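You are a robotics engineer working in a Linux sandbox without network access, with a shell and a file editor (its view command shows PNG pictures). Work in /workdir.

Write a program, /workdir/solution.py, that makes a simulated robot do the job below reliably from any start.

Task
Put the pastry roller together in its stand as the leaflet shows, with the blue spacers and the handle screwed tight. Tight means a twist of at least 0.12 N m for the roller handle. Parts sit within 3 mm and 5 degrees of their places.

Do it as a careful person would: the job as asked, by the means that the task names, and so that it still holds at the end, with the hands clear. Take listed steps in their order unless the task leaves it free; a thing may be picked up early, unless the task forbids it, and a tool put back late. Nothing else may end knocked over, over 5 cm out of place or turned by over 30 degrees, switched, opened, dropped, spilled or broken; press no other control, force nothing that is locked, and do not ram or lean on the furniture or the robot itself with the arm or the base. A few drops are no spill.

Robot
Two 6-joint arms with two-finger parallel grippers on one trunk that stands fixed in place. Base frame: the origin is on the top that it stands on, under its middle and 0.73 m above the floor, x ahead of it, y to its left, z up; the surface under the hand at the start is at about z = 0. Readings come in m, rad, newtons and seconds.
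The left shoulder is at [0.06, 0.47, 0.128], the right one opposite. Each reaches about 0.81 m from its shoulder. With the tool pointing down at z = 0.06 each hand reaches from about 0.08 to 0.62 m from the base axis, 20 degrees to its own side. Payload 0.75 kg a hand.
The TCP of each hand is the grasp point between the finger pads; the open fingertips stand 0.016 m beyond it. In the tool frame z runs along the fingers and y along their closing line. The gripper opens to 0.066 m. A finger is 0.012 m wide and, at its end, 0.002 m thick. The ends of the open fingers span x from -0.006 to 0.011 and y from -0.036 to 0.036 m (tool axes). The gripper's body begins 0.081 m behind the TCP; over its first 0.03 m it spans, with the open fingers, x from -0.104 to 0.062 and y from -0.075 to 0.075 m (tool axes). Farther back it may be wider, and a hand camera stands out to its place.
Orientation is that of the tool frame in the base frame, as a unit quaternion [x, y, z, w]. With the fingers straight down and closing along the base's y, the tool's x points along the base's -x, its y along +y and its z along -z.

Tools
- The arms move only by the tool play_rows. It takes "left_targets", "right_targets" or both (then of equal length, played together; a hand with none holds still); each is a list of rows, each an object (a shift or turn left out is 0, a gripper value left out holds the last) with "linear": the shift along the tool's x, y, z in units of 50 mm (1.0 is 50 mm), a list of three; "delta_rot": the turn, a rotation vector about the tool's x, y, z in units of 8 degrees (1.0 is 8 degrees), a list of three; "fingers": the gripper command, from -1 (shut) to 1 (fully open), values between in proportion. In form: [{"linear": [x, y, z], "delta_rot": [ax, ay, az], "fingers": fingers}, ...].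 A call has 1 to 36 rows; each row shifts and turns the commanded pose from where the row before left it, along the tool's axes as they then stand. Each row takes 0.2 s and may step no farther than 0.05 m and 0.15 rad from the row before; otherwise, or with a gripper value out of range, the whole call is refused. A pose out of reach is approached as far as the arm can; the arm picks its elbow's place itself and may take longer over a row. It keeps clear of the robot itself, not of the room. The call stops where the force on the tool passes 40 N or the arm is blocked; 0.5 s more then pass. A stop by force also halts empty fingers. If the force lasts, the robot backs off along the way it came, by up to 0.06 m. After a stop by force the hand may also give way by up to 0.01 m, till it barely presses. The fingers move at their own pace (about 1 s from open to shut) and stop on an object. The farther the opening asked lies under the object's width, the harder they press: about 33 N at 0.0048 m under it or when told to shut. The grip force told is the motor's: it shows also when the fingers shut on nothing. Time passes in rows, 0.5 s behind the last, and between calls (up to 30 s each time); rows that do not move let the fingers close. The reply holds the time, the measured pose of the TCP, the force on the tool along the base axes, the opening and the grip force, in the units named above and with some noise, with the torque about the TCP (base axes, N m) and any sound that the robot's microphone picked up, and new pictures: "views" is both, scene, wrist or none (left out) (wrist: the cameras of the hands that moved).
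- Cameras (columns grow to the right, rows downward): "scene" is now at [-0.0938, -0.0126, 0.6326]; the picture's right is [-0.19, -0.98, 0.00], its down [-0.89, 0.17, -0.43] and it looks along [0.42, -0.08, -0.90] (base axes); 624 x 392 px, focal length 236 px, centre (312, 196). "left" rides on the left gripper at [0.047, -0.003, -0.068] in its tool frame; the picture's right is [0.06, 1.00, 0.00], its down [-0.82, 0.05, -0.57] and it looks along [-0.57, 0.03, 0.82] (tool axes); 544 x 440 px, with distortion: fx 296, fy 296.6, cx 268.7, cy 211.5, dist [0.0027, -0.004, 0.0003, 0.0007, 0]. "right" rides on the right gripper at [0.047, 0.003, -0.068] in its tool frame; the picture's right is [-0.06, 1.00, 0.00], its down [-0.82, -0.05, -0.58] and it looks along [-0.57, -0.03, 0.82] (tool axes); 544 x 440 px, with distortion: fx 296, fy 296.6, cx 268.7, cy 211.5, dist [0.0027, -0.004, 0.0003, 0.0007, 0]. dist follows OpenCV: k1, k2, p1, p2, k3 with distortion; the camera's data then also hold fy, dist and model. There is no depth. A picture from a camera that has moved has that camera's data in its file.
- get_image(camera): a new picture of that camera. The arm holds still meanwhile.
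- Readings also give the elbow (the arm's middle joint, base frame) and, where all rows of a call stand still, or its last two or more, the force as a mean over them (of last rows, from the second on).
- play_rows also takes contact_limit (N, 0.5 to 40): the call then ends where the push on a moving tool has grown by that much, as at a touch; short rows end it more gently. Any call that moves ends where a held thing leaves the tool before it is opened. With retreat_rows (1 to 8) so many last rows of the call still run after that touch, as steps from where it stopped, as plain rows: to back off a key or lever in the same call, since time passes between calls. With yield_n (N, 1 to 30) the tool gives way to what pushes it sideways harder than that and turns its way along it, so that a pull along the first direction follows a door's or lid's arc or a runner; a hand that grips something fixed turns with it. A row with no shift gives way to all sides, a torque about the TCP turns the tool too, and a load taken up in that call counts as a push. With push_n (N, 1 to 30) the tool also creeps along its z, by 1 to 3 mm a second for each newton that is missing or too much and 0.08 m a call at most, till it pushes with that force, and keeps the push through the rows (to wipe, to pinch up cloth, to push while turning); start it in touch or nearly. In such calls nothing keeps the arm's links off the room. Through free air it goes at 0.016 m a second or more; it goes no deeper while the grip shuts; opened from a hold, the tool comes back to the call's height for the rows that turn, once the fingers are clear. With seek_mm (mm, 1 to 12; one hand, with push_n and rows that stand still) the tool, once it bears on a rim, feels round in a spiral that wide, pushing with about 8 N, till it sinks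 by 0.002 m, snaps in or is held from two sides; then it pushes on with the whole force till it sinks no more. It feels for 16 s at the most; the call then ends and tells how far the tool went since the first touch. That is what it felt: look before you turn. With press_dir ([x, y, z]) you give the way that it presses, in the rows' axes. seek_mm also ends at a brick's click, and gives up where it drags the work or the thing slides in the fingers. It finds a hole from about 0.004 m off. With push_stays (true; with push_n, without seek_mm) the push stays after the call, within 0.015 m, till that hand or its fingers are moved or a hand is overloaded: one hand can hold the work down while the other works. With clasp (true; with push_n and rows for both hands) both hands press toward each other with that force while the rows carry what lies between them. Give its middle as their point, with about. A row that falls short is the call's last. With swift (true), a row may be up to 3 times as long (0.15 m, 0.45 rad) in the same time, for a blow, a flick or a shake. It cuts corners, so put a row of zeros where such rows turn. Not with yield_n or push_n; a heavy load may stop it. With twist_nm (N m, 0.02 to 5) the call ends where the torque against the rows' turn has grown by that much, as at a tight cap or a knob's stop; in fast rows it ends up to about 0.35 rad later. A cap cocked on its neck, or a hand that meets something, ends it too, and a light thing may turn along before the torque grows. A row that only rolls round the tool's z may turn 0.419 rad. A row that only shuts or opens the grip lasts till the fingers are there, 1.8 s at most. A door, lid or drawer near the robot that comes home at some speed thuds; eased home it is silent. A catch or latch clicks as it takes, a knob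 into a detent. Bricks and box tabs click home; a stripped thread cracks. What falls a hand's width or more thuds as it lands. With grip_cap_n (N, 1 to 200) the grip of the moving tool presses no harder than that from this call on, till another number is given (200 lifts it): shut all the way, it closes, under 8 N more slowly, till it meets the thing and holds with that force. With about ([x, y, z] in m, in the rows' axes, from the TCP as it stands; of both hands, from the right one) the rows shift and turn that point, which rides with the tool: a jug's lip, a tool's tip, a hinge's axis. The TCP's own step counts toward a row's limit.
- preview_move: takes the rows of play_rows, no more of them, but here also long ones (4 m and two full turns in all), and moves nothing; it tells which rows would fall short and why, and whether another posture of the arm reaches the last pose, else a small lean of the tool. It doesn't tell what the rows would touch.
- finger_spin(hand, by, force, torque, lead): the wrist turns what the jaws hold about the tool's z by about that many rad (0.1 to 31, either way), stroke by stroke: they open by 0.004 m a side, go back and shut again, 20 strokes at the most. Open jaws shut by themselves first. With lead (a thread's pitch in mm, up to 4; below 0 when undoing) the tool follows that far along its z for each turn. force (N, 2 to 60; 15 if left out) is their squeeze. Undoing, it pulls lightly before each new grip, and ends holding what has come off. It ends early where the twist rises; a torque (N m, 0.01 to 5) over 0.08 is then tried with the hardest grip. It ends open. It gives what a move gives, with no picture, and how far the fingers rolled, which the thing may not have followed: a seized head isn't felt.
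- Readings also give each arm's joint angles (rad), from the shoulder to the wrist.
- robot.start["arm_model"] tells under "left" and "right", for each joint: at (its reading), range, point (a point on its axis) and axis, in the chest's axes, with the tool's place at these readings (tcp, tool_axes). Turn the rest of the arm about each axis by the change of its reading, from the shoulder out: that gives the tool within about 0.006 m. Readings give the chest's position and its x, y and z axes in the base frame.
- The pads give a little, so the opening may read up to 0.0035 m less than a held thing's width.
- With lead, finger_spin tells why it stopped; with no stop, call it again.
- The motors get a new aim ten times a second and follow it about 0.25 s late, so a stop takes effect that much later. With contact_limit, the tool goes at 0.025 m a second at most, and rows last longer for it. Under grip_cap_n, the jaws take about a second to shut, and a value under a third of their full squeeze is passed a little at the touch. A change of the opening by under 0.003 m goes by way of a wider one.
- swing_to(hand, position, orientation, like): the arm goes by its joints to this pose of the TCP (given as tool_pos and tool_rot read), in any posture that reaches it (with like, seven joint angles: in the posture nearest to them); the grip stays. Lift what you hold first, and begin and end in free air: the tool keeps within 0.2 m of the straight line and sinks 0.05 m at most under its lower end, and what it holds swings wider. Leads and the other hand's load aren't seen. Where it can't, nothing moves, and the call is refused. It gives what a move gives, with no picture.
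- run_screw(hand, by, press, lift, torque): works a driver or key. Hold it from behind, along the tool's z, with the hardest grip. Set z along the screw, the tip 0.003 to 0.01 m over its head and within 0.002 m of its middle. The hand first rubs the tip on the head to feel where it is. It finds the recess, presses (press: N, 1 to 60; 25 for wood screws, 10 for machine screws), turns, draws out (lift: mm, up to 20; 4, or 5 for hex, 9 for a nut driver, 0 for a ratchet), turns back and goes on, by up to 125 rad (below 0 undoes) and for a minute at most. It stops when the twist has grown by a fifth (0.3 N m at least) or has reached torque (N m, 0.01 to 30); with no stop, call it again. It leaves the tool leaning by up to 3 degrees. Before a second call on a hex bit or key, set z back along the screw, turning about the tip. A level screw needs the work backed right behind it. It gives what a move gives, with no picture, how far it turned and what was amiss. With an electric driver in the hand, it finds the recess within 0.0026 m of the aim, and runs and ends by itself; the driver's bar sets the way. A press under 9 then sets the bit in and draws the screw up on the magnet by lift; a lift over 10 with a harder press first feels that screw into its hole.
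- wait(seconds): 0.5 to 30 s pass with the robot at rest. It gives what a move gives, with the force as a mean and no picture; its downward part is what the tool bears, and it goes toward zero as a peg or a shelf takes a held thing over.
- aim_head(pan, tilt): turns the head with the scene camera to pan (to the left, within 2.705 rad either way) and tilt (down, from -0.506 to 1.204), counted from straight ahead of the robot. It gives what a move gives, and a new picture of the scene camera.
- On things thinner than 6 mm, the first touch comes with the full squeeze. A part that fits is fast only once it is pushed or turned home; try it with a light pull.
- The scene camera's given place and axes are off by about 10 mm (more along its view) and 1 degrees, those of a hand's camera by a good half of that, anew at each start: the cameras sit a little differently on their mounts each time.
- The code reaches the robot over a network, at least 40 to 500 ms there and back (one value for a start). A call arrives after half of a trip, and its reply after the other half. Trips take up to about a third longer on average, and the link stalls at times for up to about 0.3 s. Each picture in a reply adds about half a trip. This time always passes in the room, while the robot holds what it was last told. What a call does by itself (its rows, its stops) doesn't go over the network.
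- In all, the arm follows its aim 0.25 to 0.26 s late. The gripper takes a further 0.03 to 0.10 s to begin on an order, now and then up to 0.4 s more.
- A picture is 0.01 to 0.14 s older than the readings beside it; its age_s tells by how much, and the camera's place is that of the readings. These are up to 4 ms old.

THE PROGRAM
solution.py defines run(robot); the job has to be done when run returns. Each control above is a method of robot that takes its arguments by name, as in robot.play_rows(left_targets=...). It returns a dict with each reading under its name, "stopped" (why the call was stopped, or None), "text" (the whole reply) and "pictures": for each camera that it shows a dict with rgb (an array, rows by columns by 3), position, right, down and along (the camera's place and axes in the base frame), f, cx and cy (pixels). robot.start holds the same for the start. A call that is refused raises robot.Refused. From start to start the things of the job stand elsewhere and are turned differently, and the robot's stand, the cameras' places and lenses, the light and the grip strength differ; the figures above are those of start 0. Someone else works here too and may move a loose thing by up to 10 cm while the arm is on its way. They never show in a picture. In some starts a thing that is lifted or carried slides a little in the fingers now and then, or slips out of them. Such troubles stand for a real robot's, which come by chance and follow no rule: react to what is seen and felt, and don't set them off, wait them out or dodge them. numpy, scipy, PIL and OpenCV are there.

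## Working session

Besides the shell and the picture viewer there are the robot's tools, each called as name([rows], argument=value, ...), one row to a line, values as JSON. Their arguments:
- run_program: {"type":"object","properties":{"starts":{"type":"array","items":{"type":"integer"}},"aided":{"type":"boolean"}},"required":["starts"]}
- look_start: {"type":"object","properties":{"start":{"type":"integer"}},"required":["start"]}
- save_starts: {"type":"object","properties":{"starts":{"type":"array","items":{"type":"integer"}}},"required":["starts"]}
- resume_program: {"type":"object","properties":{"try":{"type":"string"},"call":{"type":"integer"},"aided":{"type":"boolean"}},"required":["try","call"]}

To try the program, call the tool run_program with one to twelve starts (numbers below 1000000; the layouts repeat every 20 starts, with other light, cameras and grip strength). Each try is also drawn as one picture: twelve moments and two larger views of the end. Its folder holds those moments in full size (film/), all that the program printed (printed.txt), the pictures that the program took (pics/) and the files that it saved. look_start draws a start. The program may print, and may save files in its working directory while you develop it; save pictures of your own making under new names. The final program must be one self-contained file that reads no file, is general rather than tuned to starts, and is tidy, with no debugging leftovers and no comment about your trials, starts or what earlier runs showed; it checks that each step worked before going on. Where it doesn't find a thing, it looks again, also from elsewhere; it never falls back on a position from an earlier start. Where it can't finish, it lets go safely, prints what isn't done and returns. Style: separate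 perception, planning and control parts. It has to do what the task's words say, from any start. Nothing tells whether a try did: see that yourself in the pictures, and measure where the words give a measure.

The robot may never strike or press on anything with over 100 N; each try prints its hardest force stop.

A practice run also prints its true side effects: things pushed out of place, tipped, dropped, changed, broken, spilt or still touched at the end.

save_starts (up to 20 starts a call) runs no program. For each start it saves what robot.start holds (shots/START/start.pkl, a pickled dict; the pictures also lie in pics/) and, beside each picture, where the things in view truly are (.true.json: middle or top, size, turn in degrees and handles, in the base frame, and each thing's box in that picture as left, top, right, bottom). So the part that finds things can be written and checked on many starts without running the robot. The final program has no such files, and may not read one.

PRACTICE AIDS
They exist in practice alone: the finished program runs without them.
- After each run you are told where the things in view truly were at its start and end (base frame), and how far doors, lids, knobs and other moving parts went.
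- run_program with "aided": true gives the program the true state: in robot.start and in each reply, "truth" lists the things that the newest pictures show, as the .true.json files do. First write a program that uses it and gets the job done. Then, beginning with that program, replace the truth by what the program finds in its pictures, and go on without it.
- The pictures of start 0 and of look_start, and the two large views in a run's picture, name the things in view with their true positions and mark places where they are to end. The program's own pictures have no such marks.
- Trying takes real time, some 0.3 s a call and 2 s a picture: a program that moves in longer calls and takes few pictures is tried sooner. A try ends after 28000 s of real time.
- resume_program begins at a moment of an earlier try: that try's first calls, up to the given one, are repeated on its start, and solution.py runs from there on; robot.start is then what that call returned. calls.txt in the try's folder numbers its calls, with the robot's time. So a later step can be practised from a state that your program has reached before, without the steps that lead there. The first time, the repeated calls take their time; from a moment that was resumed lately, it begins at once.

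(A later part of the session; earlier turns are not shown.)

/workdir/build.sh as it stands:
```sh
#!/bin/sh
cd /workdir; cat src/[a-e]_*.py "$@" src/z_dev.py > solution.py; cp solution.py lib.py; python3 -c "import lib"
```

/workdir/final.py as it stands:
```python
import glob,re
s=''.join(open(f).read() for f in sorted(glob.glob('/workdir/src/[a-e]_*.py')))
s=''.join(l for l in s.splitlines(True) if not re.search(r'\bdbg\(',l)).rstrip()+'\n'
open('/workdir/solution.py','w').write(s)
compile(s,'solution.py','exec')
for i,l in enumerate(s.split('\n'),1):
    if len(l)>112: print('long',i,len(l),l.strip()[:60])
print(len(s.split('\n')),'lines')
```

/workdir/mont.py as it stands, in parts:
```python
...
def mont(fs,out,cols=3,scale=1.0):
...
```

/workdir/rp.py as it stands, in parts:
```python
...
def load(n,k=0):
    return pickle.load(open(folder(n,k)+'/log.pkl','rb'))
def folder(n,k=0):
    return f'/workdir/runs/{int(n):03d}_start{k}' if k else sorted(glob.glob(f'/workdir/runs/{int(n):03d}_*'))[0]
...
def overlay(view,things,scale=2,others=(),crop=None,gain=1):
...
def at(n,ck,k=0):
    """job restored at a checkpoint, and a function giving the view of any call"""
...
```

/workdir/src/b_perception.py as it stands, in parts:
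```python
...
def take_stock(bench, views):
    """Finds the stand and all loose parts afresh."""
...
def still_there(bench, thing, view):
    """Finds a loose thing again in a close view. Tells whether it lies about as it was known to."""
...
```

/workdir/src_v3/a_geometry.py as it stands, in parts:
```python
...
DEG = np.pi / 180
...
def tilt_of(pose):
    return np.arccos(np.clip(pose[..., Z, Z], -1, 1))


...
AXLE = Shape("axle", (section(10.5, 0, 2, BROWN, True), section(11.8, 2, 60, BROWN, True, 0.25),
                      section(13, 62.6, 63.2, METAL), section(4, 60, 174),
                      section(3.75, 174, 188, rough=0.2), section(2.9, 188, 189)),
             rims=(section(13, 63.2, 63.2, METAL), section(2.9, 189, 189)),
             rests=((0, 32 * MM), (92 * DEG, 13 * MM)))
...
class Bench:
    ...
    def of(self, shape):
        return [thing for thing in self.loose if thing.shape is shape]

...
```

run_program(starts=[100,110,114,115,118,119,101,104,106,109], aided=false)

```text
start 100: the program ran to its end; ended at 823 s after 323 calls; force stops 0; side effects: none; picture: runs/022_start100/film.png
truly, at the start (base frame, m): roller axle middle [0.28, 0.15, 0.103], turned -70.0 degrees; fluted wheel middle [0.274, -0.146, 0.019], turned -49.0 degrees; blue spacer middle [0.369, 0.19, 0.014], turned -117.0 degrees; fluted wheel middle [0.119, -0.308, 0.019], turned -165.0 degrees; blue spacer middle [0.111, 0.081, 0.014], turned -42.0 degrees; fluted wheel middle [0.067, -0.147, 0.014], turned -113.0 degrees; blue spacer middle [0.106, 0.006, 0.014], turned 45.0 degrees; fluted wheel middle [0.235, -0.33, 0.019], turned -48.0 degrees; roller handle middle [0.394, -0.084, 0.041], turned -85.0 degrees; red spacer middle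 [0.31, 0.245, 0.019], turned -90.0 degrees; red spacer middle [0.22, 0.3, 0.019], turned -90.0 degrees; roller stand middle [0.23, 0.0, 0.034], turned -90.0 degrees; red spacer middle [0.19, 0.183, 0.019], turned -90.0 degrees; roller board middle [0.25, 0.0, 0.02], turned -90.0 degrees; roller leaflet middle [0.52, 0.0, 0.133], turned -90.0 degrees
truly, at the end (base frame, m): fluted wheel middle [0.23, 0.0, 0.099], turned -136.0 degrees; fluted wheel middle [0.23, 0.0, 0.129], turned 40.0 degrees; fluted wheel middle [0.23, 0.0, 0.189], turned 106.0 degrees; fluted wheel middle [0.23, 0.0, 0.159], turned 168.0 degrees; roller handle middle [0.23, 0.0, 0.232], turned -5.0 degrees; red spacer middle [0.22, 0.3, 0.019], turned -90.0 degrees; red spacer middle [0.31, 0.245, 0.019], turned -90.0 degrees; red spacer middle [0.19, 0.183, 0.019], turned -90.0 degrees; blue tray middle [0.395, -0.83, 0.013], turned -90.0 degrees
The pastry roller is put together, and its handle is tight.

start 110: the program ran to its end; ended at 1000 s after 438 calls; force stops 0; side effects: none; picture: runs/022_start110/film.png
truly, at the start (base frame, m): roller axle middle [0.33, 0.2, 0.103], turned -70.0 degrees; fluted wheel middle [0.248, -0.13, 0.019], turned 150.0 degrees; blue spacer middle [0.26, 0.156, 0.014], turned 177.0 degrees; fluted wheel middle [0.391, -0.059, 0.019], turned -75.0 degrees; blue spacer middle [0.124, 0.282, 0.011], turned 120.0 degrees; fluted wheel middle [0.134, -0.158, 0.019], turned 45.0 degrees; blue spacer middle [0.238, 0.29, 0.014], turned 41.0 degrees; fluted wheel middle [0.399, -0.203, 0.019], turned 112.0 degrees; roller handle middle [0.327, -0.272, 0.041], turned -112.0 degrees; roller stand middle [0.28, 0.05, 0.034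], turned -90.0 degrees; roller board middle [0.3, 0.05, 0.02], turned -90.0 degrees; red spacer middle [0.27, 0.35, 0.019], turned -90.0 degrees; roller leaflet middle [0.57, 0.05, 0.133], turned -90.0 degrees; red spacer middle [0.36, 0.295, 0.019], turned -90.0 degrees; red spacer middle [0.24, 0.233, 0.019], turned -90.0 degrees
truly, at the end (base frame, m): fluted wheel middle [0.28, 0.05, 0.159], turned -133.0 degrees; fluted wheel middle [0.28, 0.05, 0.099], turned -88.0 degrees; fluted wheel middle [0.28, 0.05, 0.189], turned -87.0 degrees; fluted wheel middle [0.28, 0.05, 0.129], turned 178.0 degrees; roller handle middle [0.28, 0.05, 0.232], turned -144.0 degrees; red spacer middle [0.27, 0.35, 0.019], turned -90.0 degrees; red spacer middle [0.36, 0.295, 0.019], turned -90.0 degrees; red spacer middle [0.24, 0.233, 0.019], turned -90.0 degrees; blue tray middle [0.445, -0.78, 0.013], turned -90.0 degrees
Trying again, as stopped in row 33 (right hand): the held thing left the tool; the commanded pose is now the measured one.
Trying again, as the wheel is not where it was.
Trying again, as the wheel is not where it was.
Trying again, as the fingers did not get the wheel.
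The pastry roller is put together, and its handle is tight.

start 114: the program ran to its end; ended at 703 s after 320 calls; force stops 0; side effects: none; picture: runs/022_start114/film.png
truly, at the start (base frame, m): roller axle middle [0.38, 0.05, 0.103], turned -70.0 degrees; fluted wheel middle [0.251, -0.424, 0.019], turned -128.0 degrees; blue spacer middle [0.185, 0.006, 0.014], turned 167.0 degrees; fluted wheel middle [0.127, -0.206, 0.01], turned 137.0 degrees; blue spacer middle [0.198, 0.131, 0.014], turned 1.0 degrees; fluted wheel middle [0.374, -0.437, 0.019], turned 88.0 degrees; blue spacer middle [0.224, 0.018, 0.014], turned -88.0 degrees; fluted wheel middle [0.371, -0.289, 0.019], turned -29.0 degrees; roller handle middle [0.476, -0.123, 0.041], turned -2.0 degrees; roller stand middle [0.33, -0.1, 0.034], turned -90.0 degrees; roller board middle [0.35, -0.1, 0.02], turned -90.0 degrees; red spacer middle [0.29, 0.083, 0.019], turned -90.0 degrees; red spacer middle [0.32, 0.2, 0.019], turned -90.0 degrees; red spacer middle [0.41, 0.145, 0.019], turned -90.0 degrees; roller leaflet middle [0.62, -0.1, 0.133], turned -90.0 degrees
truly, at the end (base frame, m): roller axle middle [0.33, -0.1, 0.119], turned -95.0 degrees; fluted wheel middle [0.33, -0.1, 0.129], turned 59.0 degrees; blue spacer middle [0.33, -0.1, 0.144], turned 131.0 degrees; fluted wheel middle [0.33, -0.1, 0.159], turned 3.0 degrees; fluted wheel middle [0.33, -0.1, 0.189], turned 13.0 degrees; blue spacer middle [0.33, -0.1, 0.114], turned -105.0 degrees; fluted wheel middle [0.33, -0.1, 0.099], turned -118.0 degrees; roller handle middle [0.33, -0.1, 0.232], turned 106.0 degrees; red spacer middle [0.32, 0.2, 0.019], turned -90.0 degrees; red spacer middle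 [0.41, 0.145, 0.019], turned -90.0 degrees
Trying again, as the wheel is not where it was.
The pastry roller is put together, and its handle is tight.

start 115: the program ran to its end; ended at 824 s after 323 calls; force stops 0; side effects: none; picture: runs/022_start115/film.png
truly, at the start (base frame, m): roller axle middle [0.33, 0.15, 0.103], turned -70.0 degrees; fluted wheel middle [0.413, -0.003, 0.019], turned 17.0 degrees; blue spacer middle [0.181, -0.038, 0.014], turned 113.0 degrees; fluted wheel middle [0.169, -0.282, 0.019], turned -55.0 degrees; blue spacer middle [0.174, 0.091, 0.014], turned 18.0 degrees; fluted wheel middle [0.273, -0.134, 0.019], turned 165.0 degrees; blue spacer middle [0.368, 0.299, 0.014], turned -177.0 degrees; fluted wheel middle [0.177, -0.134, 0.019], turned -93.0 degrees; roller handle middle [0.408, -0.276, 0.041], turned 73.0 degrees; roller stand middle [0.28, 0.0, 0.034], turned -90.0 degrees; roller board middle [0.3, 0.0, 0.02], turned -90.0 degrees; red spacer middle [0.24, 0.183, 0.019], turned -90.0 degrees; red spacer middle [0.36, 0.245, 0.019], turned -90.0 degrees; roller leaflet middle [0.57, 0.0, 0.133], turned -90.0 degrees; red spacer middle [0.27, 0.3, 0.019], turned -90.0 degrees
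truly, at the end (base frame, m): roller axle middle [0.28, 0.0, 0.119], turned -35.0 degrees; fluted wheel middle [0.281, 0.0, 0.099], turned -6.0 degrees; fluted wheel middle [0.28, 0.0, 0.189], turned 175.0 degrees; fluted wheel middle [0.28, 0.0, 0.129], turned -158.0 degrees; fluted wheel middle [0.28, 0.0, 0.159], turned 162.0 degrees; roller handle middle [0.28, 0.0, 0.232], turned 35.0 degrees; red spacer middle [0.27, 0.3, 0.019], turned -90.0 degrees; red spacer middle [0.36, 0.245, 0.019], turned -90.0 degrees; red spacer middle [0.24, 0.183, 0.019], turned -90.0 degrees; blue tray middle [0.445, -0.83, 0.013], turned -90.0 degrees
The pastry roller is put together, and its handle is tight.

start 118: the program ran to its end; ended at 793 s after 340 calls; force stops 0; side effects: none; picture: runs/022_start118/film.png
truly, at the start (base frame, m): roller axle middle [0.33, 0.1, 0.103], turned -70.0 degrees; fluted wheel middle [0.225, -0.19, 0.019], turned -90.0 degrees; blue spacer middle [0.214, 0.245, 0.014], turned -127.0 degrees; fluted wheel middle [0.141, -0.21, 0.019], turned -143.0 degrees; blue spacer middle [0.137, -0.096, 0.014], turned -112.0 degrees; fluted wheel middle [0.227, -0.357, 0.019], turned -170.0 degrees; blue spacer middle [0.401, 0.178, 0.014], turned -112.0 degrees; fluted wheel middle [0.314, -0.183, 0.019], turned 9.0 degrees; roller handle middle [0.395, -0.2, 0.041], turned 165.0 degrees; roller stand middle [0.28, -0.05, 0.034], turned -90.0 degrees; roller board middle [0.3, -0.05, 0.02], turned -90.0 degrees; red spacer middle [0.36, 0.195, 0.019], turned -90.0 degrees; red spacer middle [0.24, 0.133, 0.019], turned -90.0 degrees; red spacer middle [0.27, 0.25, 0.019], turned -90.0 degrees; roller leaflet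 middle [0.57, -0.05, 0.133], turned -90.0 degrees
truly, at the end (base frame, m): roller axle middle [0.28, -0.05, 0.119], turned -95.0 degrees; fluted wheel middle [0.28, -0.05, 0.129], turned -79.0 degrees; blue spacer middle [0.28, -0.05, 0.174], turned -76.0 degrees; fluted wheel middle [0.28, -0.05, 0.159], turned 81.0 degrees; fluted wheel middle [0.28, -0.05, 0.189], turned -58.0 degrees; fluted wheel middle [0.28, -0.05, 0.099], turned 56.0 degrees; roller handle middle [0.28, -0.05, 0.232], turned 165.0 degrees; red spacer middle [0.27, 0.25, 0.019], turned -90.0 degrees; red spacer middle [0.36, 0.195, 0.019], turned -90.0 degrees
Trying again, as stopped in row 28 (right hand): the held thing left the tool; the commanded pose is now the measured one.
The pastry roller is put together, and its handle is tight.

start 119: the program ran to its end; ended at 799 s after 363 calls; force stops 0; side effects: none; picture: runs/022_start119/film.png
truly, at the start (base frame, m): roller axle middle [0.33, 0.1, 0.103], turned -70.0 degrees; fluted wheel middle [0.193, -0.212, 0.019], turned 81.0 degrees; blue spacer middle [0.32, -0.177, 0.014], turned -40.0 degrees; fluted wheel middle [0.191, -0.358, 0.019], turned 50.0 degrees; blue spacer middle [0.428, 0.07, 0.014], turned -88.0 degrees; fluted wheel middle [0.156, -0.095, 0.019], turned 159.0 degrees; blue spacer middle [0.41, 0.15, 0.014], turned -26.0 degrees; fluted wheel middle [0.333, -0.342, 0.019], turned 13.0 degrees; roller handle middle [0.096, -0.199, 0.013], turned -4.0 degrees; red spacer middle [0.36, 0.195, 0.019], turned -90.0 degrees; red spacer middle [0.24, 0.133, 0.019], turned -90.0 degrees; red spacer middle [0.27, 0.25, 0.019], turned -90.0 degrees; roller stand middle [0.28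, -0.05, 0.034], turned -90.0 degrees; roller board middle [0.3, -0.05, 0.02], turned -90.0 degrees; roller leaflet middle [0.574, -0.049, 0.133], turned -91.0 degrees
truly, at the end (base frame, m): roller axle middle [0.28, -0.05, 0.119], turned -35.0 degrees; fluted wheel middle [0.28, -0.05, 0.129], turned 99.0 degrees; fluted wheel middle [0.28, -0.05, 0.189], turned -105.0 degrees; fluted wheel middle [0.28, -0.05, 0.099], turned 54.0 degrees; blue spacer middle [0.28, -0.05, 0.174], turned -162.0 degrees; fluted wheel middle [0.28, -0.05, 0.159], turned 90.0 degrees; roller handle middle [0.28, -0.05, 0.232], turned 64.0 degrees; red spacer middle [0.27, 0.25, 0.019], turned -90.0 degrees; red spacer middle [0.36, 0.195, 0.019], turned -90.0 degrees
The pastry roller is put together, and its handle is tight.

start 101: the program ran to its end; ended at 865 s after 379 calls; force stops 0; side effects: none; picture: runs/022_start101/film.png
truly, at the start (base frame, m): roller axle middle [0.38, 0.15, 0.103], turned -70.0 degrees; fluted wheel middle [0.459, 0.072, 0.019], turned 42.0 degrees; blue spacer middle [0.307, -0.113, 0.014], turned 59.0 degrees; fluted wheel middle [0.201, -0.185, 0.019], turned -5.0 degrees; blue spacer middle [0.426, 0.19, 0.014], turned -28.0 degrees; fluted wheel middle [0.313, -0.274, 0.019], turned 81.0 degrees; blue spacer middle [0.193, 0.099, 0.014], turned 23.0 degrees; fluted wheel middle [0.454, -0.034, 0.019], turned 107.0 degrees; roller handle middle [0.443, -0.143, 0.041], turned -21.0 degrees; roller stand middle [0.33, 0.0, 0.034], turned -90.0 degrees; red spacer middle [0.29, 0.183, 0.019], turned -90.0 degrees; roller board middle [0.35, 0.0, 0.02], turned -90.0 degrees; red spacer middle [0.32, 0.3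, 0.019], turned -90.0 degrees; red spacer middle [0.41, 0.245, 0.019], turned -90.0 degrees; roller leaflet middle [0.62, 0.0, 0.133], turned -90.0 degrees
truly, at the end (base frame, m): roller axle middle [0.33, 0.0, 0.119], turned -95.0 degrees; fluted wheel middle [0.33, 0.0, 0.129], turned 25.0 degrees; fluted wheel middle [0.33, 0.001, 0.159], turned -115.0 degrees; blue spacer middle [0.33, 0.001, 0.174], turned -31.0 degrees; fluted wheel middle [0.33, 0.001, 0.189], turned -14.0 degrees; fluted wheel middle [0.33, 0.001, 0.099], turned 90.0 degrees; roller handle middle [0.33, 0.0, 0.232], turned -34.0 degrees; red spacer middle [0.32, 0.3, 0.019], turned -90.0 degrees; red spacer middle [0.41, 0.245, 0.019], turned -90.0 degrees; red spacer middle [0.29, 0.183, 0.019], turned -90.0 degrees
The pastry roller is put together, and its handle is tight.

start 104: the program ran to its end; ended at 693 s after 317 calls; force stops 0; side effects: none; picture: runs/022_start104/film.png
truly, at the start (base frame, m): roller axle middle [0.33, 0.2, 0.103], turned -70.0 degrees; fluted wheel middle [0.403, 0.016, 0.019], turned 173.0 degrees; blue spacer middle [0.178, 0.271, 0.014], turned -53.0 degrees; fluted wheel middle [0.335, -0.236, 0.019], turned -145.0 degrees; blue spacer middle [0.435, 0.174, 0.014], turned -173.0 degrees; fluted wheel middle [0.147, -0.121, 0.019], turned 130.0 degrees; blue spacer middle [0.151, 0.14, 0.014], turned -38.0 degrees; fluted wheel middle [0.403, 0.103, 0.019], turned 15.0 degrees; roller handle middle [0.252, -0.225, 0.041], turned -133.0 degrees; red spacer middle [0.36, 0.295, 0.019], turned -90.0 degrees; red spacer middle [0.27, 0.35, 0.019], turned -90.0 degrees; red spacer middle [0.24, 0.233, 0.019],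 turned -90.0 degrees; roller stand middle [0.28, 0.05, 0.034], turned -90.0 degrees; blue tray middle [0.445, -0.78, 0.013], turned -90.0 degrees; roller leaflet middle [0.57, 0.05, 0.133], turned -90.0 degrees; roller board middle [0.3, 0.05, 0.02], turned -90.0 degrees
truly, at the end (base frame, m): roller axle middle [0.28, 0.05, 0.119], turned -35.0 degrees; fluted wheel middle [0.28, 0.05, 0.099], turned 153.0 degrees; fluted wheel middle [0.28, 0.05, 0.189], turned 139.0 degrees; fluted wheel middle [0.28, 0.05, 0.159], turned 156.0 degrees; fluted wheel middle [0.28, 0.05, 0.129], turned 0.0 degrees; roller handle middle [0.28, 0.05, 0.232], turned 153.0 degrees; red spacer middle [0.27, 0.35, 0.019], turned -90.0 degrees; red spacer middle [0.36, 0.295, 0.019], turned -90.0 degrees; red spacer middle [0.24, 0.233, 0.019], turned -90.0 degrees; blue tray middle [0.445, -0.78, 0.013], turned -90.0 degrees
The pastry roller is put together, and its handle is tight.

start 106: the program ran to its end; ended at 807 s after 333 calls; force stops 0; side effects: none; picture: runs/022_start106/film.png
truly, at the start (base frame, m): roller axle middle [0.33, 0.15, 0.103], turned -70.0 degrees; fluted wheel middle [0.132, -0.196, 0.019], turned 99.0 degrees; blue spacer middle [0.438, -0.095, 0.014], turned 61.0 degrees; fluted wheel middle [0.244, -0.3, 0.019], turned 173.0 degrees; blue spacer middle [0.182, 0.269, 0.014], turned -152.0 degrees; fluted wheel middle [0.16, -0.009, 0.019], turned 41.0 degrees; blue spacer middle [0.146, 0.105, 0.014], turned 136.0 degrees; fluted wheel middle [0.427, -0.177, 0.019], turned 179.0 degrees; roller handle middle [0.426, -0.278, 0.041], turned 170.0 degrees; red spacer middle [0.24, 0.183, 0.019], turned -90.0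 degrees; red spacer middle [0.36, 0.245, 0.019], turned -90.0 degrees; roller stand middle [0.28, 0.0, 0.034], turned -90.0 degrees; roller board middle [0.3, 0.0, 0.02], turned -90.0 degrees; red spacer middle [0.27, 0.3, 0.019], turned -90.0 degrees; roller leaflet middle [0.57, 0.0, 0.133], turned -90.0 degrees
truly, at the end (base frame, m): fluted wheel middle [0.28, 0.0, 0.159], turned -26.0 degrees; fluted wheel middle [0.28, 0.0, 0.189], turned 50.0 degrees; fluted wheel middle [0.28, 0.0, 0.099], turned -51.0 degrees; fluted wheel middle [0.28, 0.0, 0.129], turned -138.0 degrees; roller handle middle [0.28, 0.0, 0.232], turned -145.0 degrees; red spacer middle [0.27, 0.3, 0.019], turned -90.0 degrees; red spacer middle [0.36, 0.245, 0.019], turned -90.0 degrees; red spacer middle [0.24, 0.183, 0.019], turned -90.0 degrees; blue tray middle [0.445, -0.83, 0.013], turned -90.0 degrees
The pastry roller is put together, and its handle is tight.

start 109: the program ran to its end; ended at 738 s after 343 calls; force stops 0; side effects: none; picture: runs/022_start109/film.png
truly, at the start (base frame, m): roller axle middle [0.33, 0.2, 0.103], turned -70.0 degrees; fluted wheel middle [0.163, 0.069, 0.019], turned 73.0 degrees; blue spacer middle [0.266, 0.28, 0.014], turned 177.0 degrees; fluted wheel middle [0.145, -0.119, 0.019], turned -61.0 degrees; blue spacer middle [0.183, 0.235, 0.014], turned 36.0 degrees; fluted wheel middle [0.401, 0.07, 0.019], turned 104.0 degrees; blue spacer middle [0.317, 0.246, 0.014], turned -73.0 degrees; fluted wheel middle [0.431, -0.241, 0.019], turned -23.0 degrees; roller handle middle [0.327, -0.234, 0.041], turned 35.0 degrees; red spacer middle [0.27, 0.35, 0.019], turned -90.0 degrees; red spacer middle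 [0.36, 0.295, 0.019], turned -90.0 degrees; red spacer middle [0.24, 0.233, 0.019], turned -90.0 degrees; blue tray middle [0.445, -0.78, 0.013], turned -90.0 degrees
truly, at the end (base frame, m): roller axle middle [0.28, 0.05, 0.119], turned -35.0 degrees; fluted wheel middle [0.28, 0.05, 0.099], turned 75.0 degrees; fluted wheel middle [0.28, 0.05, 0.159], turned -180.0 degrees; fluted wheel middle [0.28, 0.05, 0.129], turned 89.0 degrees; fluted wheel middle [0.28, 0.05, 0.189], turned 34.0 degrees; roller handle middle [0.28, 0.05, 0.232], turned -25.0 degrees; red spacer middle [0.27, 0.35, 0.019], turned -90.0 degrees; red spacer middle [0.36, 0.295, 0.019], turned -90.0 degrees; red spacer middle [0.24, 0.233, 0.019], turned -90.0 degrees; blue tray middle [0.445, -0.78, 0.013], turned -90.0 degrees
The pastry roller is put together, and its handle is tight.
```

View /workdir/runs/022_start119/film.png

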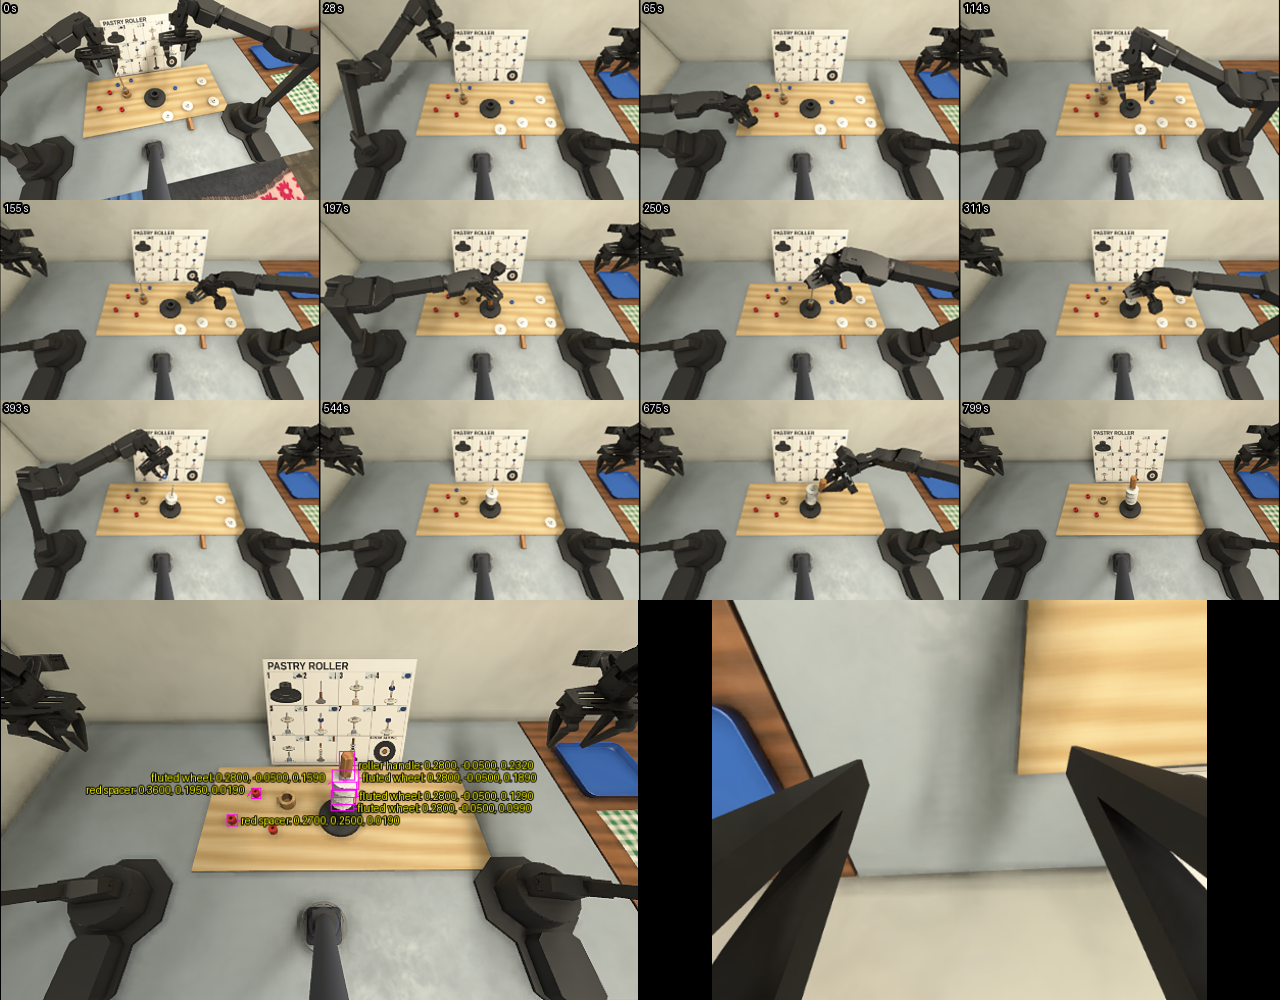

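```bash
cd /workdir; cp solution.py final_v1.py; ls runs/022_start119 runs/022_start119/film; ls runs/022_start119/pics | wc -l; head -30 runs/022_start119/calls.txt | cut -c1-200
```

```text
runs/022_start119:
calls.txt
film
film.png
pics
printed.txt
solution.py

runs/022_start119/film:
00_0s.png
01_28s.png
02_65s.png
03_114s.png
04_155s.png
05_197s.png
06_250s.png
07_311s.png
08_393s.png
09_544s.png
10_675s.png
11_799s.png
190
1 0.8 s swing_to
2 5.0 s play_rows
3 5.9 s swing_to
4 9.8 s play_rows
5 11.0 s aim_head
6 22.7 s play_rows
7 23.6 s play_rows
8 27.5 s play_rows
9 28.3 s play_rows
10 32.1 s play_rows
11 32.9 s play_rows
12 36.1 s play_rows
13 36.9 s play_rows
14 42.7 s play_rows
15 43.5 s play_rows
16 46.1 s play_rows
17 46.9 s play_rows
18 58.9 s play_rows
19 59.8 s play_rows
20 65.1 s play_rows
21 66.0 s play_rows
22 70.6 s play_rows
23 71.5 s play_rows
24 77.2 s play_rows
25 78.0 s play_rows
26 87.5 s play_rows
27 88.6 s play_rows
28 96.2 s play_rows
29 97.1 s play_rows
30 99.8 s play_rows
```

```bash
cd /workdir
cat sh.py mont.py; for s in 58 70 61 73 75 62; do echo == $s; grep -v " find \| stock \|settle" runs/021_start$s/dbg.txt | cut -c1-170 | sed -n '4,22p'; done
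```

```text
"""sh.py cols scale run:k:call ... -> v/m.png"""
from rp import *
L={};ims=[]
for a in sys.argv[3:]:
    n,k,c=map(int,a.split(':'))
    if (n,k) not in L: L[n,k]=load(n,k)
    for p in lib._unpack(L[n,k][c][2])['pictures'].values():
        im=np.ascontiguousarray(p['rgb'][...,::-1]);cv2.putText(im,a,(3,16),0,.6,(0,255,0),2);ims.append(im)
mont(ims,'v/m.png',int(sys.argv[1]),float(sys.argv[2]))
import cv2, numpy as np, sys, os
def mont(fs,out,cols=3,scale=1.0):
    ims=[]
    for f in fs:
        im=cv2.imread(f) if isinstance(f,str) else f
        if scale!=1: im=cv2.resize(im,None,fx=scale,fy=scale,interpolation=cv2.INTER_CUBIC if scale>1 else cv2.INTER_AREA)
        if isinstance(f,str): cv2.putText(im,os.path.basename(f)[:-4],(3,14),0,0.5,(0,255,0),1)
        ims.append(im)
    H=max(i.shape[0] for i in ims);W=max(i.shape[1] for i in ims)
    rows=(len(ims)+cols-1)//cols
    o=np.zeros((rows*H,min(cols,len(ims))*W,3),np.uint8)
    for k,im in enumerate(ims):
        o[k//cols*H:k//cols*H+im.shape[0],k%cols*W:k%cols*W+im.shape[1]]=im
    cv2.imwrite(out,o)
if __name__=='__main__':
    mont(sys.argv[3:],'v/m.png',int(sys.argv[1]),float(sys.argv[2]))
== 58
[47] fetch axle left True [327.69  88.7  103.62] 0.09 tilt -27.00 28.00 [-0.89  0.16  1.89 -0.2   0.68  0.67]
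[51] again axle 0.95 [ 0.48  1.42  0.39  1.44 -0.65 21.  ]
[51] fetch axle left True [328.12  87.69 103.97] 1.59 tilt -27.00 28.00 [-0.86  0.2   1.83 -0.27  0.78  0.88]
[53] again axle 0.91 [ 0.62  0.49  0.02  0.27 -0.54 -1.  ]
[55] again axle 0.99 [ 0.19  0.27 -0.32  0.26 -0.11 -2.  ]
[67] MISCHIEF {0: np.str_('drop'), 8: np.str_('drop'), 7: 'drop', 6: 'drop'}
[68] gap 7.20 32.8
[70] load 0.84 [-3.01  0.79 -0.66  0.07  2.48 -5.49] gap 7.20
[73] DROPPED axle
[73] SETBACK dropped axle
[76] SOUND heard: thud
[92] SETBACK no axle is in sight
[112] SETBACK no axle is in sight
[132] SETBACK no axle is in sight
[151] SETBACK no axle is in sight
[171] SETBACK no axle is in sight
[190] SETBACK no axle is in sight
[209] SETBACK no axle is in sight
[210] CHECKPOINT clear_hands 0 real 776 t 839
== 70
[49] fetch axle left True [329.97 192.35 103.67] 0.21 tilt -27.00 28.00 [-0.57 -0.03  2.13 -0.55  0.79  1.17]
[52] again axle 0.92 [-0.63  1.65  0.22  1.33  0.55  0.  ]
[54] again axle 0.99 [-0.43  0.18 -0.61  0.82  0.29 -2.  ]
[66] MISCHIEF {0: np.str_('drop'), 8: np.str_('slide'), 1: 'drop', 4: 'drop'}
[67] gap 7.20 33.2
[69] load 0.87 [-0.45 -3.08 -1.89 -1.95  0.42 -1.1 ] gap 7.10
[72] DROPPED axle
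[72] SETBACK dropped axle
[73] STOPPED stopped in row 16 (left hand): the held thing left the tool; the commanded pose is now the measured one
[73] SOUND heard: thud
[73] SETBACK stopped in row 16 (left hand): the held thing left the tool; the commanded pose is now the measured one
[93] SETBACK no axle is in sight
[112] SETBACK no axle is in sight
[132] SETBACK no axle is in sight
[151] SETBACK no axle is in sight
[170] SETBACK no axle is in sight
[189] SETBACK no axle is in sight
[190] CHECKPOINT clear_hands 0 real 668 t 729
== 61
[47] fetch axle left True [374.69 147.41 103.51] 0.13 tilt -27.00 28.00 [-0.79  0.13  1.92  0.07  0.67 -0.09]
[50] again axle 0.94 [ 0.44 -0.88  0.08 -0.27 -0.14  1.  ]
[52] again axle 0.92 [-0.06  0.55 -0.38  0.32 -0.03  0.  ]
[53] MISCHIEF {0: np.str_('drop'), 8: np.str_('drop'), 7: 'drop', 4: 'drop'}
[54] gap 7.20 21.8
[56] load 0.81 [-0.01 -2.22 -1.67 -0.01 -0.   -0.64] gap 7.20
[59] DROPPED axle
[59] SETBACK dropped axle
[61] load 0.26 [   0.93    2.39 -112.54    0.7    -0.3    -0.01] gap 9.70
[62] STOPPED stopped in row 7 (left hand): the held thing left the tool; the commanded pose is now the measured one
[67] fetch axle left True [459.8  106.58  34.02] 83.06 tilt -85.00 28.00 [-0.66  0.59  1.33 -0.22  1.08 -0.48]
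[69] again axle 0.37 [ 0.19  1.09 -1.48  0.12  0.1   0.  ]
[69] SETBACK the axle is not where it was
[88] SETBACK no axle is in sight
[107] SETBACK no axle is in sight
[126] SETBACK no axle is within reach
[146] SETBACK no axle is in sight
[165] SETBACK no axle is within reach
[184] SETBACK no axle is in sight
== 73
[47] fetch axle left True [382.24 157.06 103.58] 0.09 tilt -27.00 28.00 [-0.67  0.15  1.9  -0.39  0.73  0.81]
[50] again axle 0.99 [ 0.5   0.55 -0.27  0.88 -0.53  1.  ]
[52] again axle 0.99 [-0.64 -0.84 -0.14 -0.58  0.34  1.  ]
[54] MISCHIEF {0: np.str_('drop'), 8: np.str_('drop'), 7: 'drop', 6: 'drop'}
[55] gap 6.80 33.0
[57] load 0.84 [-0.08  0.09  0.22  0.23  0.02  0.3 ] gap 6.80
[59] SOUND heard: thud
[60] DROPPED axle
[60] SETBACK dropped axle
[62] load 0.15 [  1.04   5.44 -97.76   1.73  -0.44  -0.03] gap 6.30
[68] fetch axle left True [300.3  160.43  26.26] 88.55 tilt -55.00 28.00 [-0.8   0.64  1.4  -0.28  1.68 -0.89]
[70] again axle 0.48 [-3.66 -0.43 -4.33  0.85 -1.48 -0.  ]
[70] SETBACK the axle is not where it was
[89] SETBACK no axle is in sight
[108] SETBACK no axle is in sight
[127] SETBACK no axle is in sight
[147] SETBACK no axle is in sight
[166] SETBACK no axle is in sight
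[185] SETBACK no axle is in sight
== 75
[48] fetch axle left True [327.91 160.36 103.79] 0.90 tilt -27.00 28.00 [-0.75  0.07  2.   -0.37  0.75  1.02]
[51] again axle 0.95 [ 0.72  2.28  0.15  1.79 -0.66 -1.  ]
[53] again axle 1.01 [-0.79 -0.47 -0.51 -0.11  0.06 -1.  ]
[55] MISCHIEF {0: np.str_('drop'), 8: np.str_('drop'), 1: 'drop', 2: 'drop'}
[56] gap 7.10 26.9
[58] load 0.91 [-2.12 -3.12 -0.54 -1.99  1.4  -1.9 ] gap 7.10
[61] DROPPED axle
[61] SETBACK dropped axle
[63] fetch axle right True [358.44  31.3   22.13] 92.02 tilt -55.00 28.00 [0.84 0.8  1.12 0.66 1.15 1.58]
[65] again axle 0.52 [ 7.24  1.24 -3.37  0.77 -4.4  -0.  ]
[65] other 0.52 [ 7.24  1.24 -3.37  0.77 -4.4  -0.  ]
[65] fetch axle right True [356.4   34.33  22.27] 87.62 tilt -55.00 28.00 [0.87 0.81 1.09 0.57 1.15 1.67]
[67] again axle 0.61 [ 0.49  0.95 -0.06  0.88 -0.37 -0.  ]
[69] again axle 0.65 [-2.03  0.12 -1.27  0.46  4.39 -0.  ]
[74] gap 7.10 27.1
[76] load 0.57 [  3.77   2.08 -62.54   1.11  -1.53   0.17] gap 7.00
[78] load 0.69 [ 5.19 -1.39 -0.99 -0.61 -2.16 -0.02] gap 7.10
[80] load 0.59 [  9.49  -0.89 -14.27  -0.49  -4.53  -0.15] gap 7.10
[88] down 3.00 [ 2.29 -4.09  1.21 -0.68 -0.31  0.27] [ 8.4 10.4  1.1]
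== 62
[46] fetch axle left True [342.53 202.23 102.97] 3.20 tilt -27.00 28.00 [-0.66 -0.06  2.16 -0.4   0.68  1.  ]
[50] again axle 0.63 [-1.81 -0.92 -0.09 -0.19  1.34 -3.  ]
[50] other 0.90 [-1.54  2.67  1.    2.42  1.92 -5.03]
[52] again axle 0.97 [ 0.37  0.31 -0.32  0.27 -0.32 -1.  ]
[53] MISCHIEF {0: np.str_('drop'), 8: np.str_('drop'), 5: 'drop', 6: 'drop'}
[54] gap 6.90 32.8
[56] load 0.74 [-0.6  -1.14  0.7  -1.55  1.26  0.34] gap 6.90
[59] DROPPED axle
[59] SETBACK dropped axle
[61] SETBACK no axle is within reach
[79] SETBACK no axle is in sight
[99] SETBACK no axle is within reach
[120] SETBACK no axle is in sight
[140] SETBACK no axle is in sight
[160] SETBACK no axle is within reach
[180] SETBACK no axle is in sight
[181] CHECKPOINT clear_hands 0 real 658 t 718
```

```bash
cd /workdir && python3 - <<'E'
import cv2,glob,numpy as np
ims=[]
for s in (58,70,61,73,75,62):
    f=sorted(glob.glob(f'runs/021_start{s}/film/*.png'))[-1]
    im=cv2.imread(f);cv2.putText(im,str(s),(10,30),0,1,(0,0,255),2);ims.append(im)
print(im.shape)
cv2.imwrite('v/m.png',np.vstack([np.hstack(ims[i:i+2]) for i in (0,2,4)]))
E
```

```text
(400, 640, 3)
```

View /workdir/v/m.png

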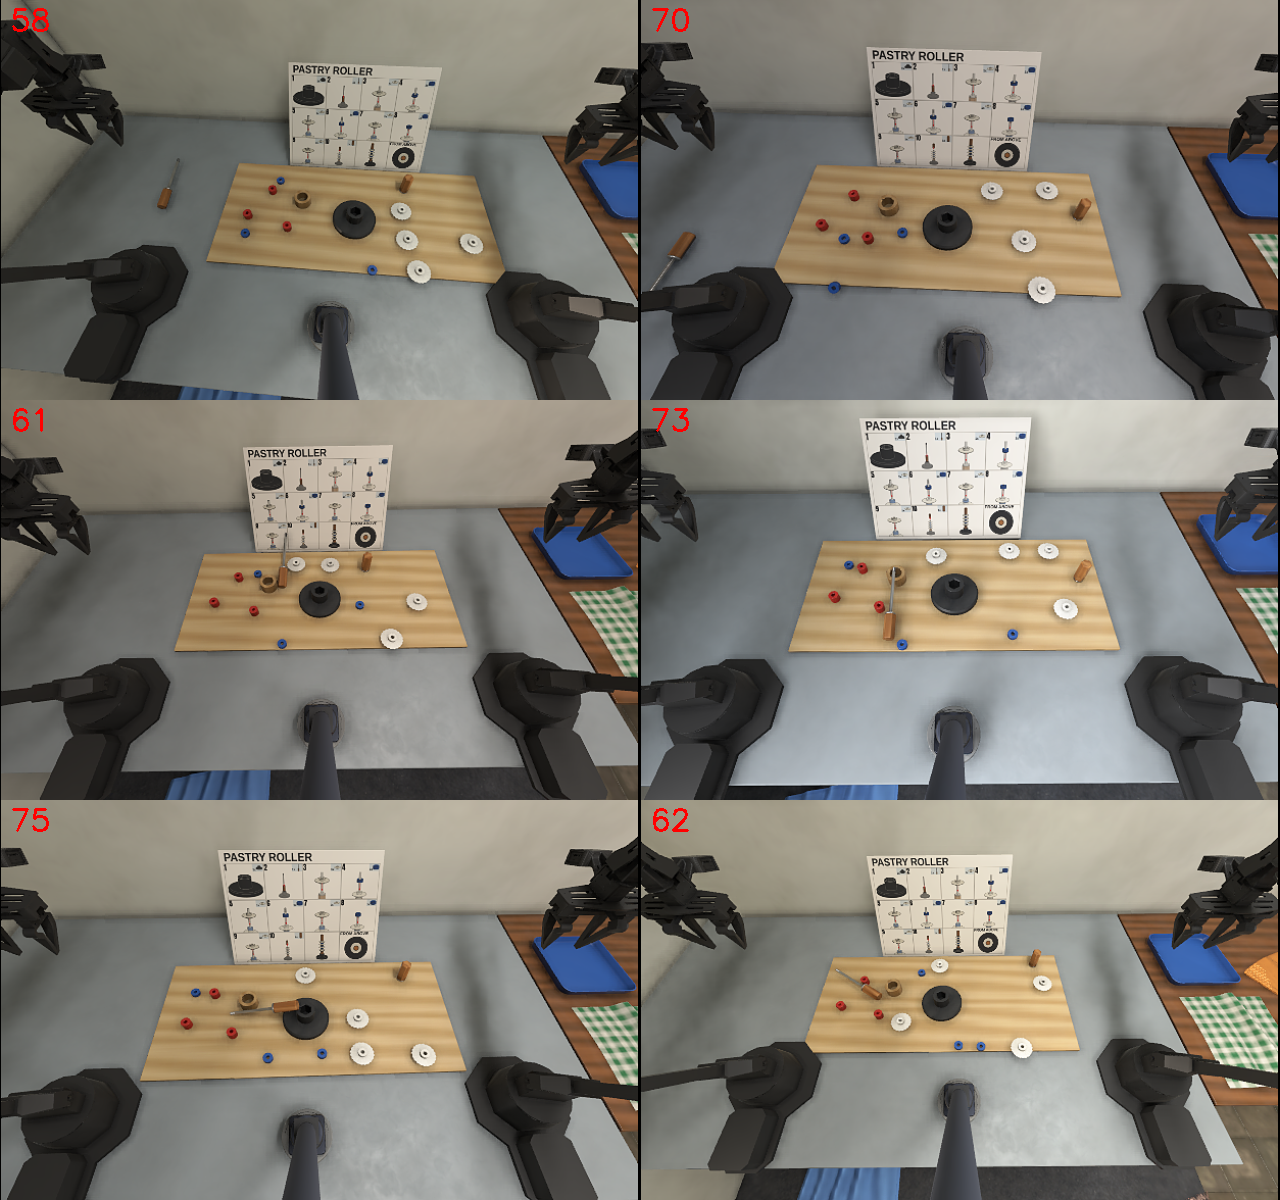

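```bash
cd /workdir && ./build.sh && ls runs/021_start75/*.pkl && python3 sh.py 3 0.8 21:75:65 21:75:69 21:75:76 21:75:80 21:73:70 21:61:69 && python3 - <<'E'
from rp import *
for s,c in ((75,69),(73,70),(61,69),(62,61),(58,74),(70,72)):
    log=load(21,s)
    print(s,[(k,v) for t in log[c][2].get('truth',[]) if 'axle' in t['name'] for k,v in t.items()],log[c][2]['left_finger_gap'],log[c-1][2]['left_finger_gap'])
E
```

```text
runs/021_start75/ck_233.pkl
runs/021_start75/ck_48.pkl
runs/021_start75/log.pkl
75 [('name', 'roller axle'), ('centre', [0.359, 0.021, 0.023]), ('size', [0.026, 0.028, 0.189]), ('yaw', -59.0), ('tilt', 89), ('foot_top_z', [0.008, 0.037])] 0.0 0.0
73 [('name', 'roller axle'), ('centre', [0.296, 0.152, 0.034]), ('size', [0.026, 0.028, 0.189]), ('yaw', 1.0), ('tilt', 82), ('foot_top_z', [0.008, 0.061])] 0.0281 0.0281
61 [('name', 'roller axle'), ('centre', [0.463, 0.108, 0.04]), ('size', [0.026, 0.028, 0.189]), ('yaw', -85.0), ('tilt', 78), ('foot_top_z', [0.002, 0.078])] 0.028 0.028
62 [('name', 'roller axle'), ('centre', [0.351, 0.318, 0.023]), ('size', [0.026, 0.028, 0.189]), ('yaw', 146.0), ('tilt', 89), ('foot_top_z', [0.002, 0.043])] 0.0 0.0
58 [('name', 'roller axle'), ('centre', [0.274, 0.51, 0.229]), ('size', [0.026, 0.028, 0.189]), ('yaw', 4.0), ('tilt', 17), ('foot_top_z', [0.135, 0.323])] 0.0036 0.0038
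70 [('name', 'roller axle'), ('centre', [0.285, 0.178, 0.104]), ('size', [0.026, 0.028, 0.189]), ('yaw', -41.0), ('tilt', 1), ('foot_top_z', [0.009, 0.198])] 0.0025 0.0154
```

View /workdir/v/m.png

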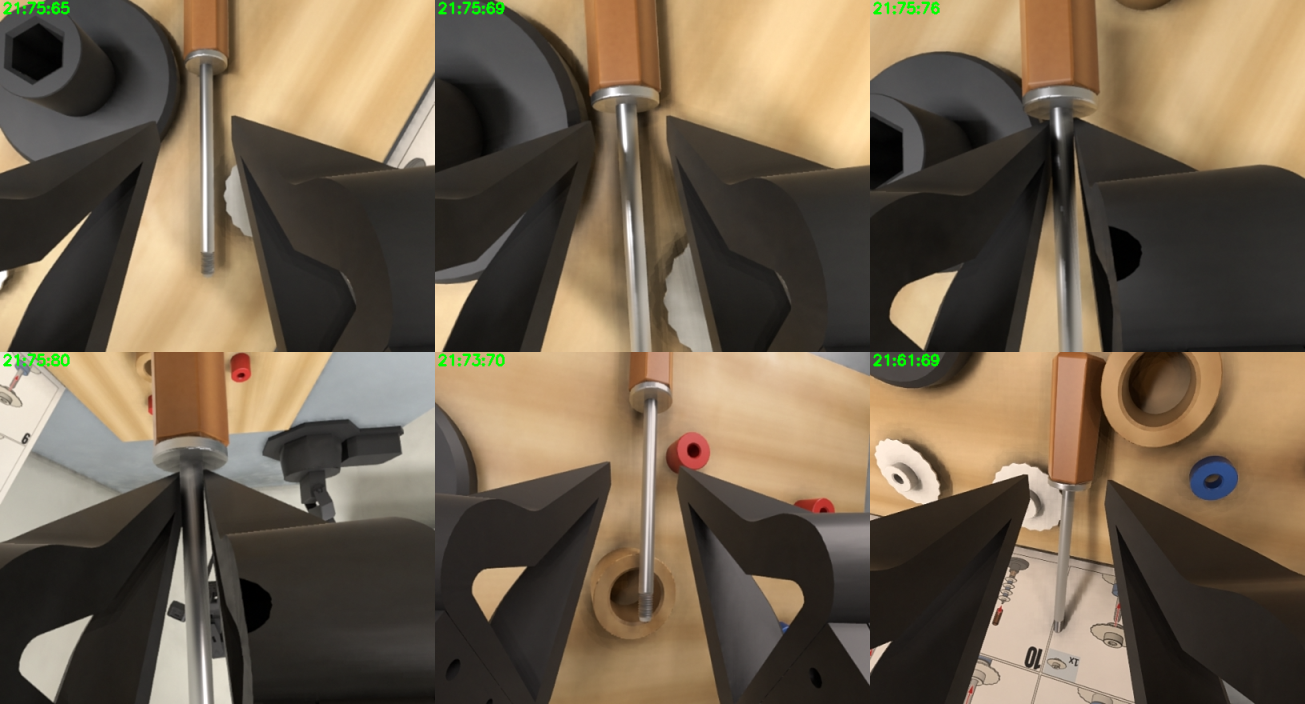

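```bash
cd /workdir && cat > o24.py <<'E'
from rp import *
import time
ims=[]
def ck(s): return min(int(f.split('_')[-1][:-4]) for f in glob.glob(folder(21,s)+'/ck_*'))
for s,head,calls in ((75,63,(65,69)),(73,68,(70,)),(61,67,(69,))):
    job,view,log=at(21,ck(s),s);b=job.bench
    lib._os.environ.pop('DEVPRINT',None)
    h=[i for i in range(head+1) if log[i][0]=='aim_head'][-1]
    t=time.time();take_stock(b,[view(h)]);print('t',time.time()-t)
    lib._os.environ['DEVPRINT']='1'
    ax=b.of(AXLE)[0]
    for c in calls:
        v=view(c)
        try: still_there(b,ax,v)
        except Setback as e: print(e)
        print(s,c,ax.middle*1000,tilt_of(ax.pose)/DEG,[(t['centre'],t['tilt']) for t in log[c][2]['truth'] if 'axle' in t['name']])
        ims.append(overlay(v,[ax],2,crop=(262,220,160,440)))
mont(ims,'v/m.png',4)
E
python3 o24.py 2>&1 | cut -c1-220
```

```text
t 4.254701852798462
[48] again axle 0.52 [ 7.24  1.24 -3.37  0.77 -4.4  -0.  ]
[48]  find axle [328.  88.] 0.57 [0.43 0.18 0.41 0.51 0.43 0.32] 1
[48]  find axle [408. -30.] 0.15 [0.29 0.26 0.31 0.15 0.21 0.27] 1
[48] other 0.52 [ 7.24  1.24 -3.37  0.77 -4.4  -0.  ]
75 65 [356.4   34.33  22.27] 87.62230888153121 [([0.359, 0.021, 0.023], 89)]
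[48] again axle 0.54 [-2.1   1.19 -2.41  1.58  6.67  0.  ]
[48]  find axle [330.  84.] 0.39 [0.19 0.15 0.15 0.41 0.35 0.35] 1
75 69 [353.74  35.86  13.27] 94.29533249220438 [([0.359, 0.021, 0.023], 89)]
t 5.039618253707886
[47] again axle 0.48 [-3.66 -0.43 -4.33  0.85 -1.48 -0.  ]
[47]  find axle [382. 154.] 0.51 [0.16 0.16 0.2  0.14 0.12 0.14] 1
[47]  find axle [244. 152.] 0.41 [0.21 0.02 0.02 0.25 0.2  0.26] 1
the axle is not where it was
73 70 [300.3  160.43  26.26] 88.55235729728406 [([0.296, 0.152, 0.034], 82)]
t 3.3579981327056885
[47] again axle 0.37 [ 0.19  1.09 -1.48  0.12  0.1   0.  ]
[47]  find axle [372. 140.] 0.52 [0.38 0.39 0.42 0.19 0.22 0.21] 1
[47]  find axle [450. 224.] 0.14 [0.   0.   0.   0.1  0.18 0.12] 1
the axle is not where it was
61 69 [459.8  106.58  34.02] 83.05929139906411 [([0.463, 0.108, 0.04], 78)]
```

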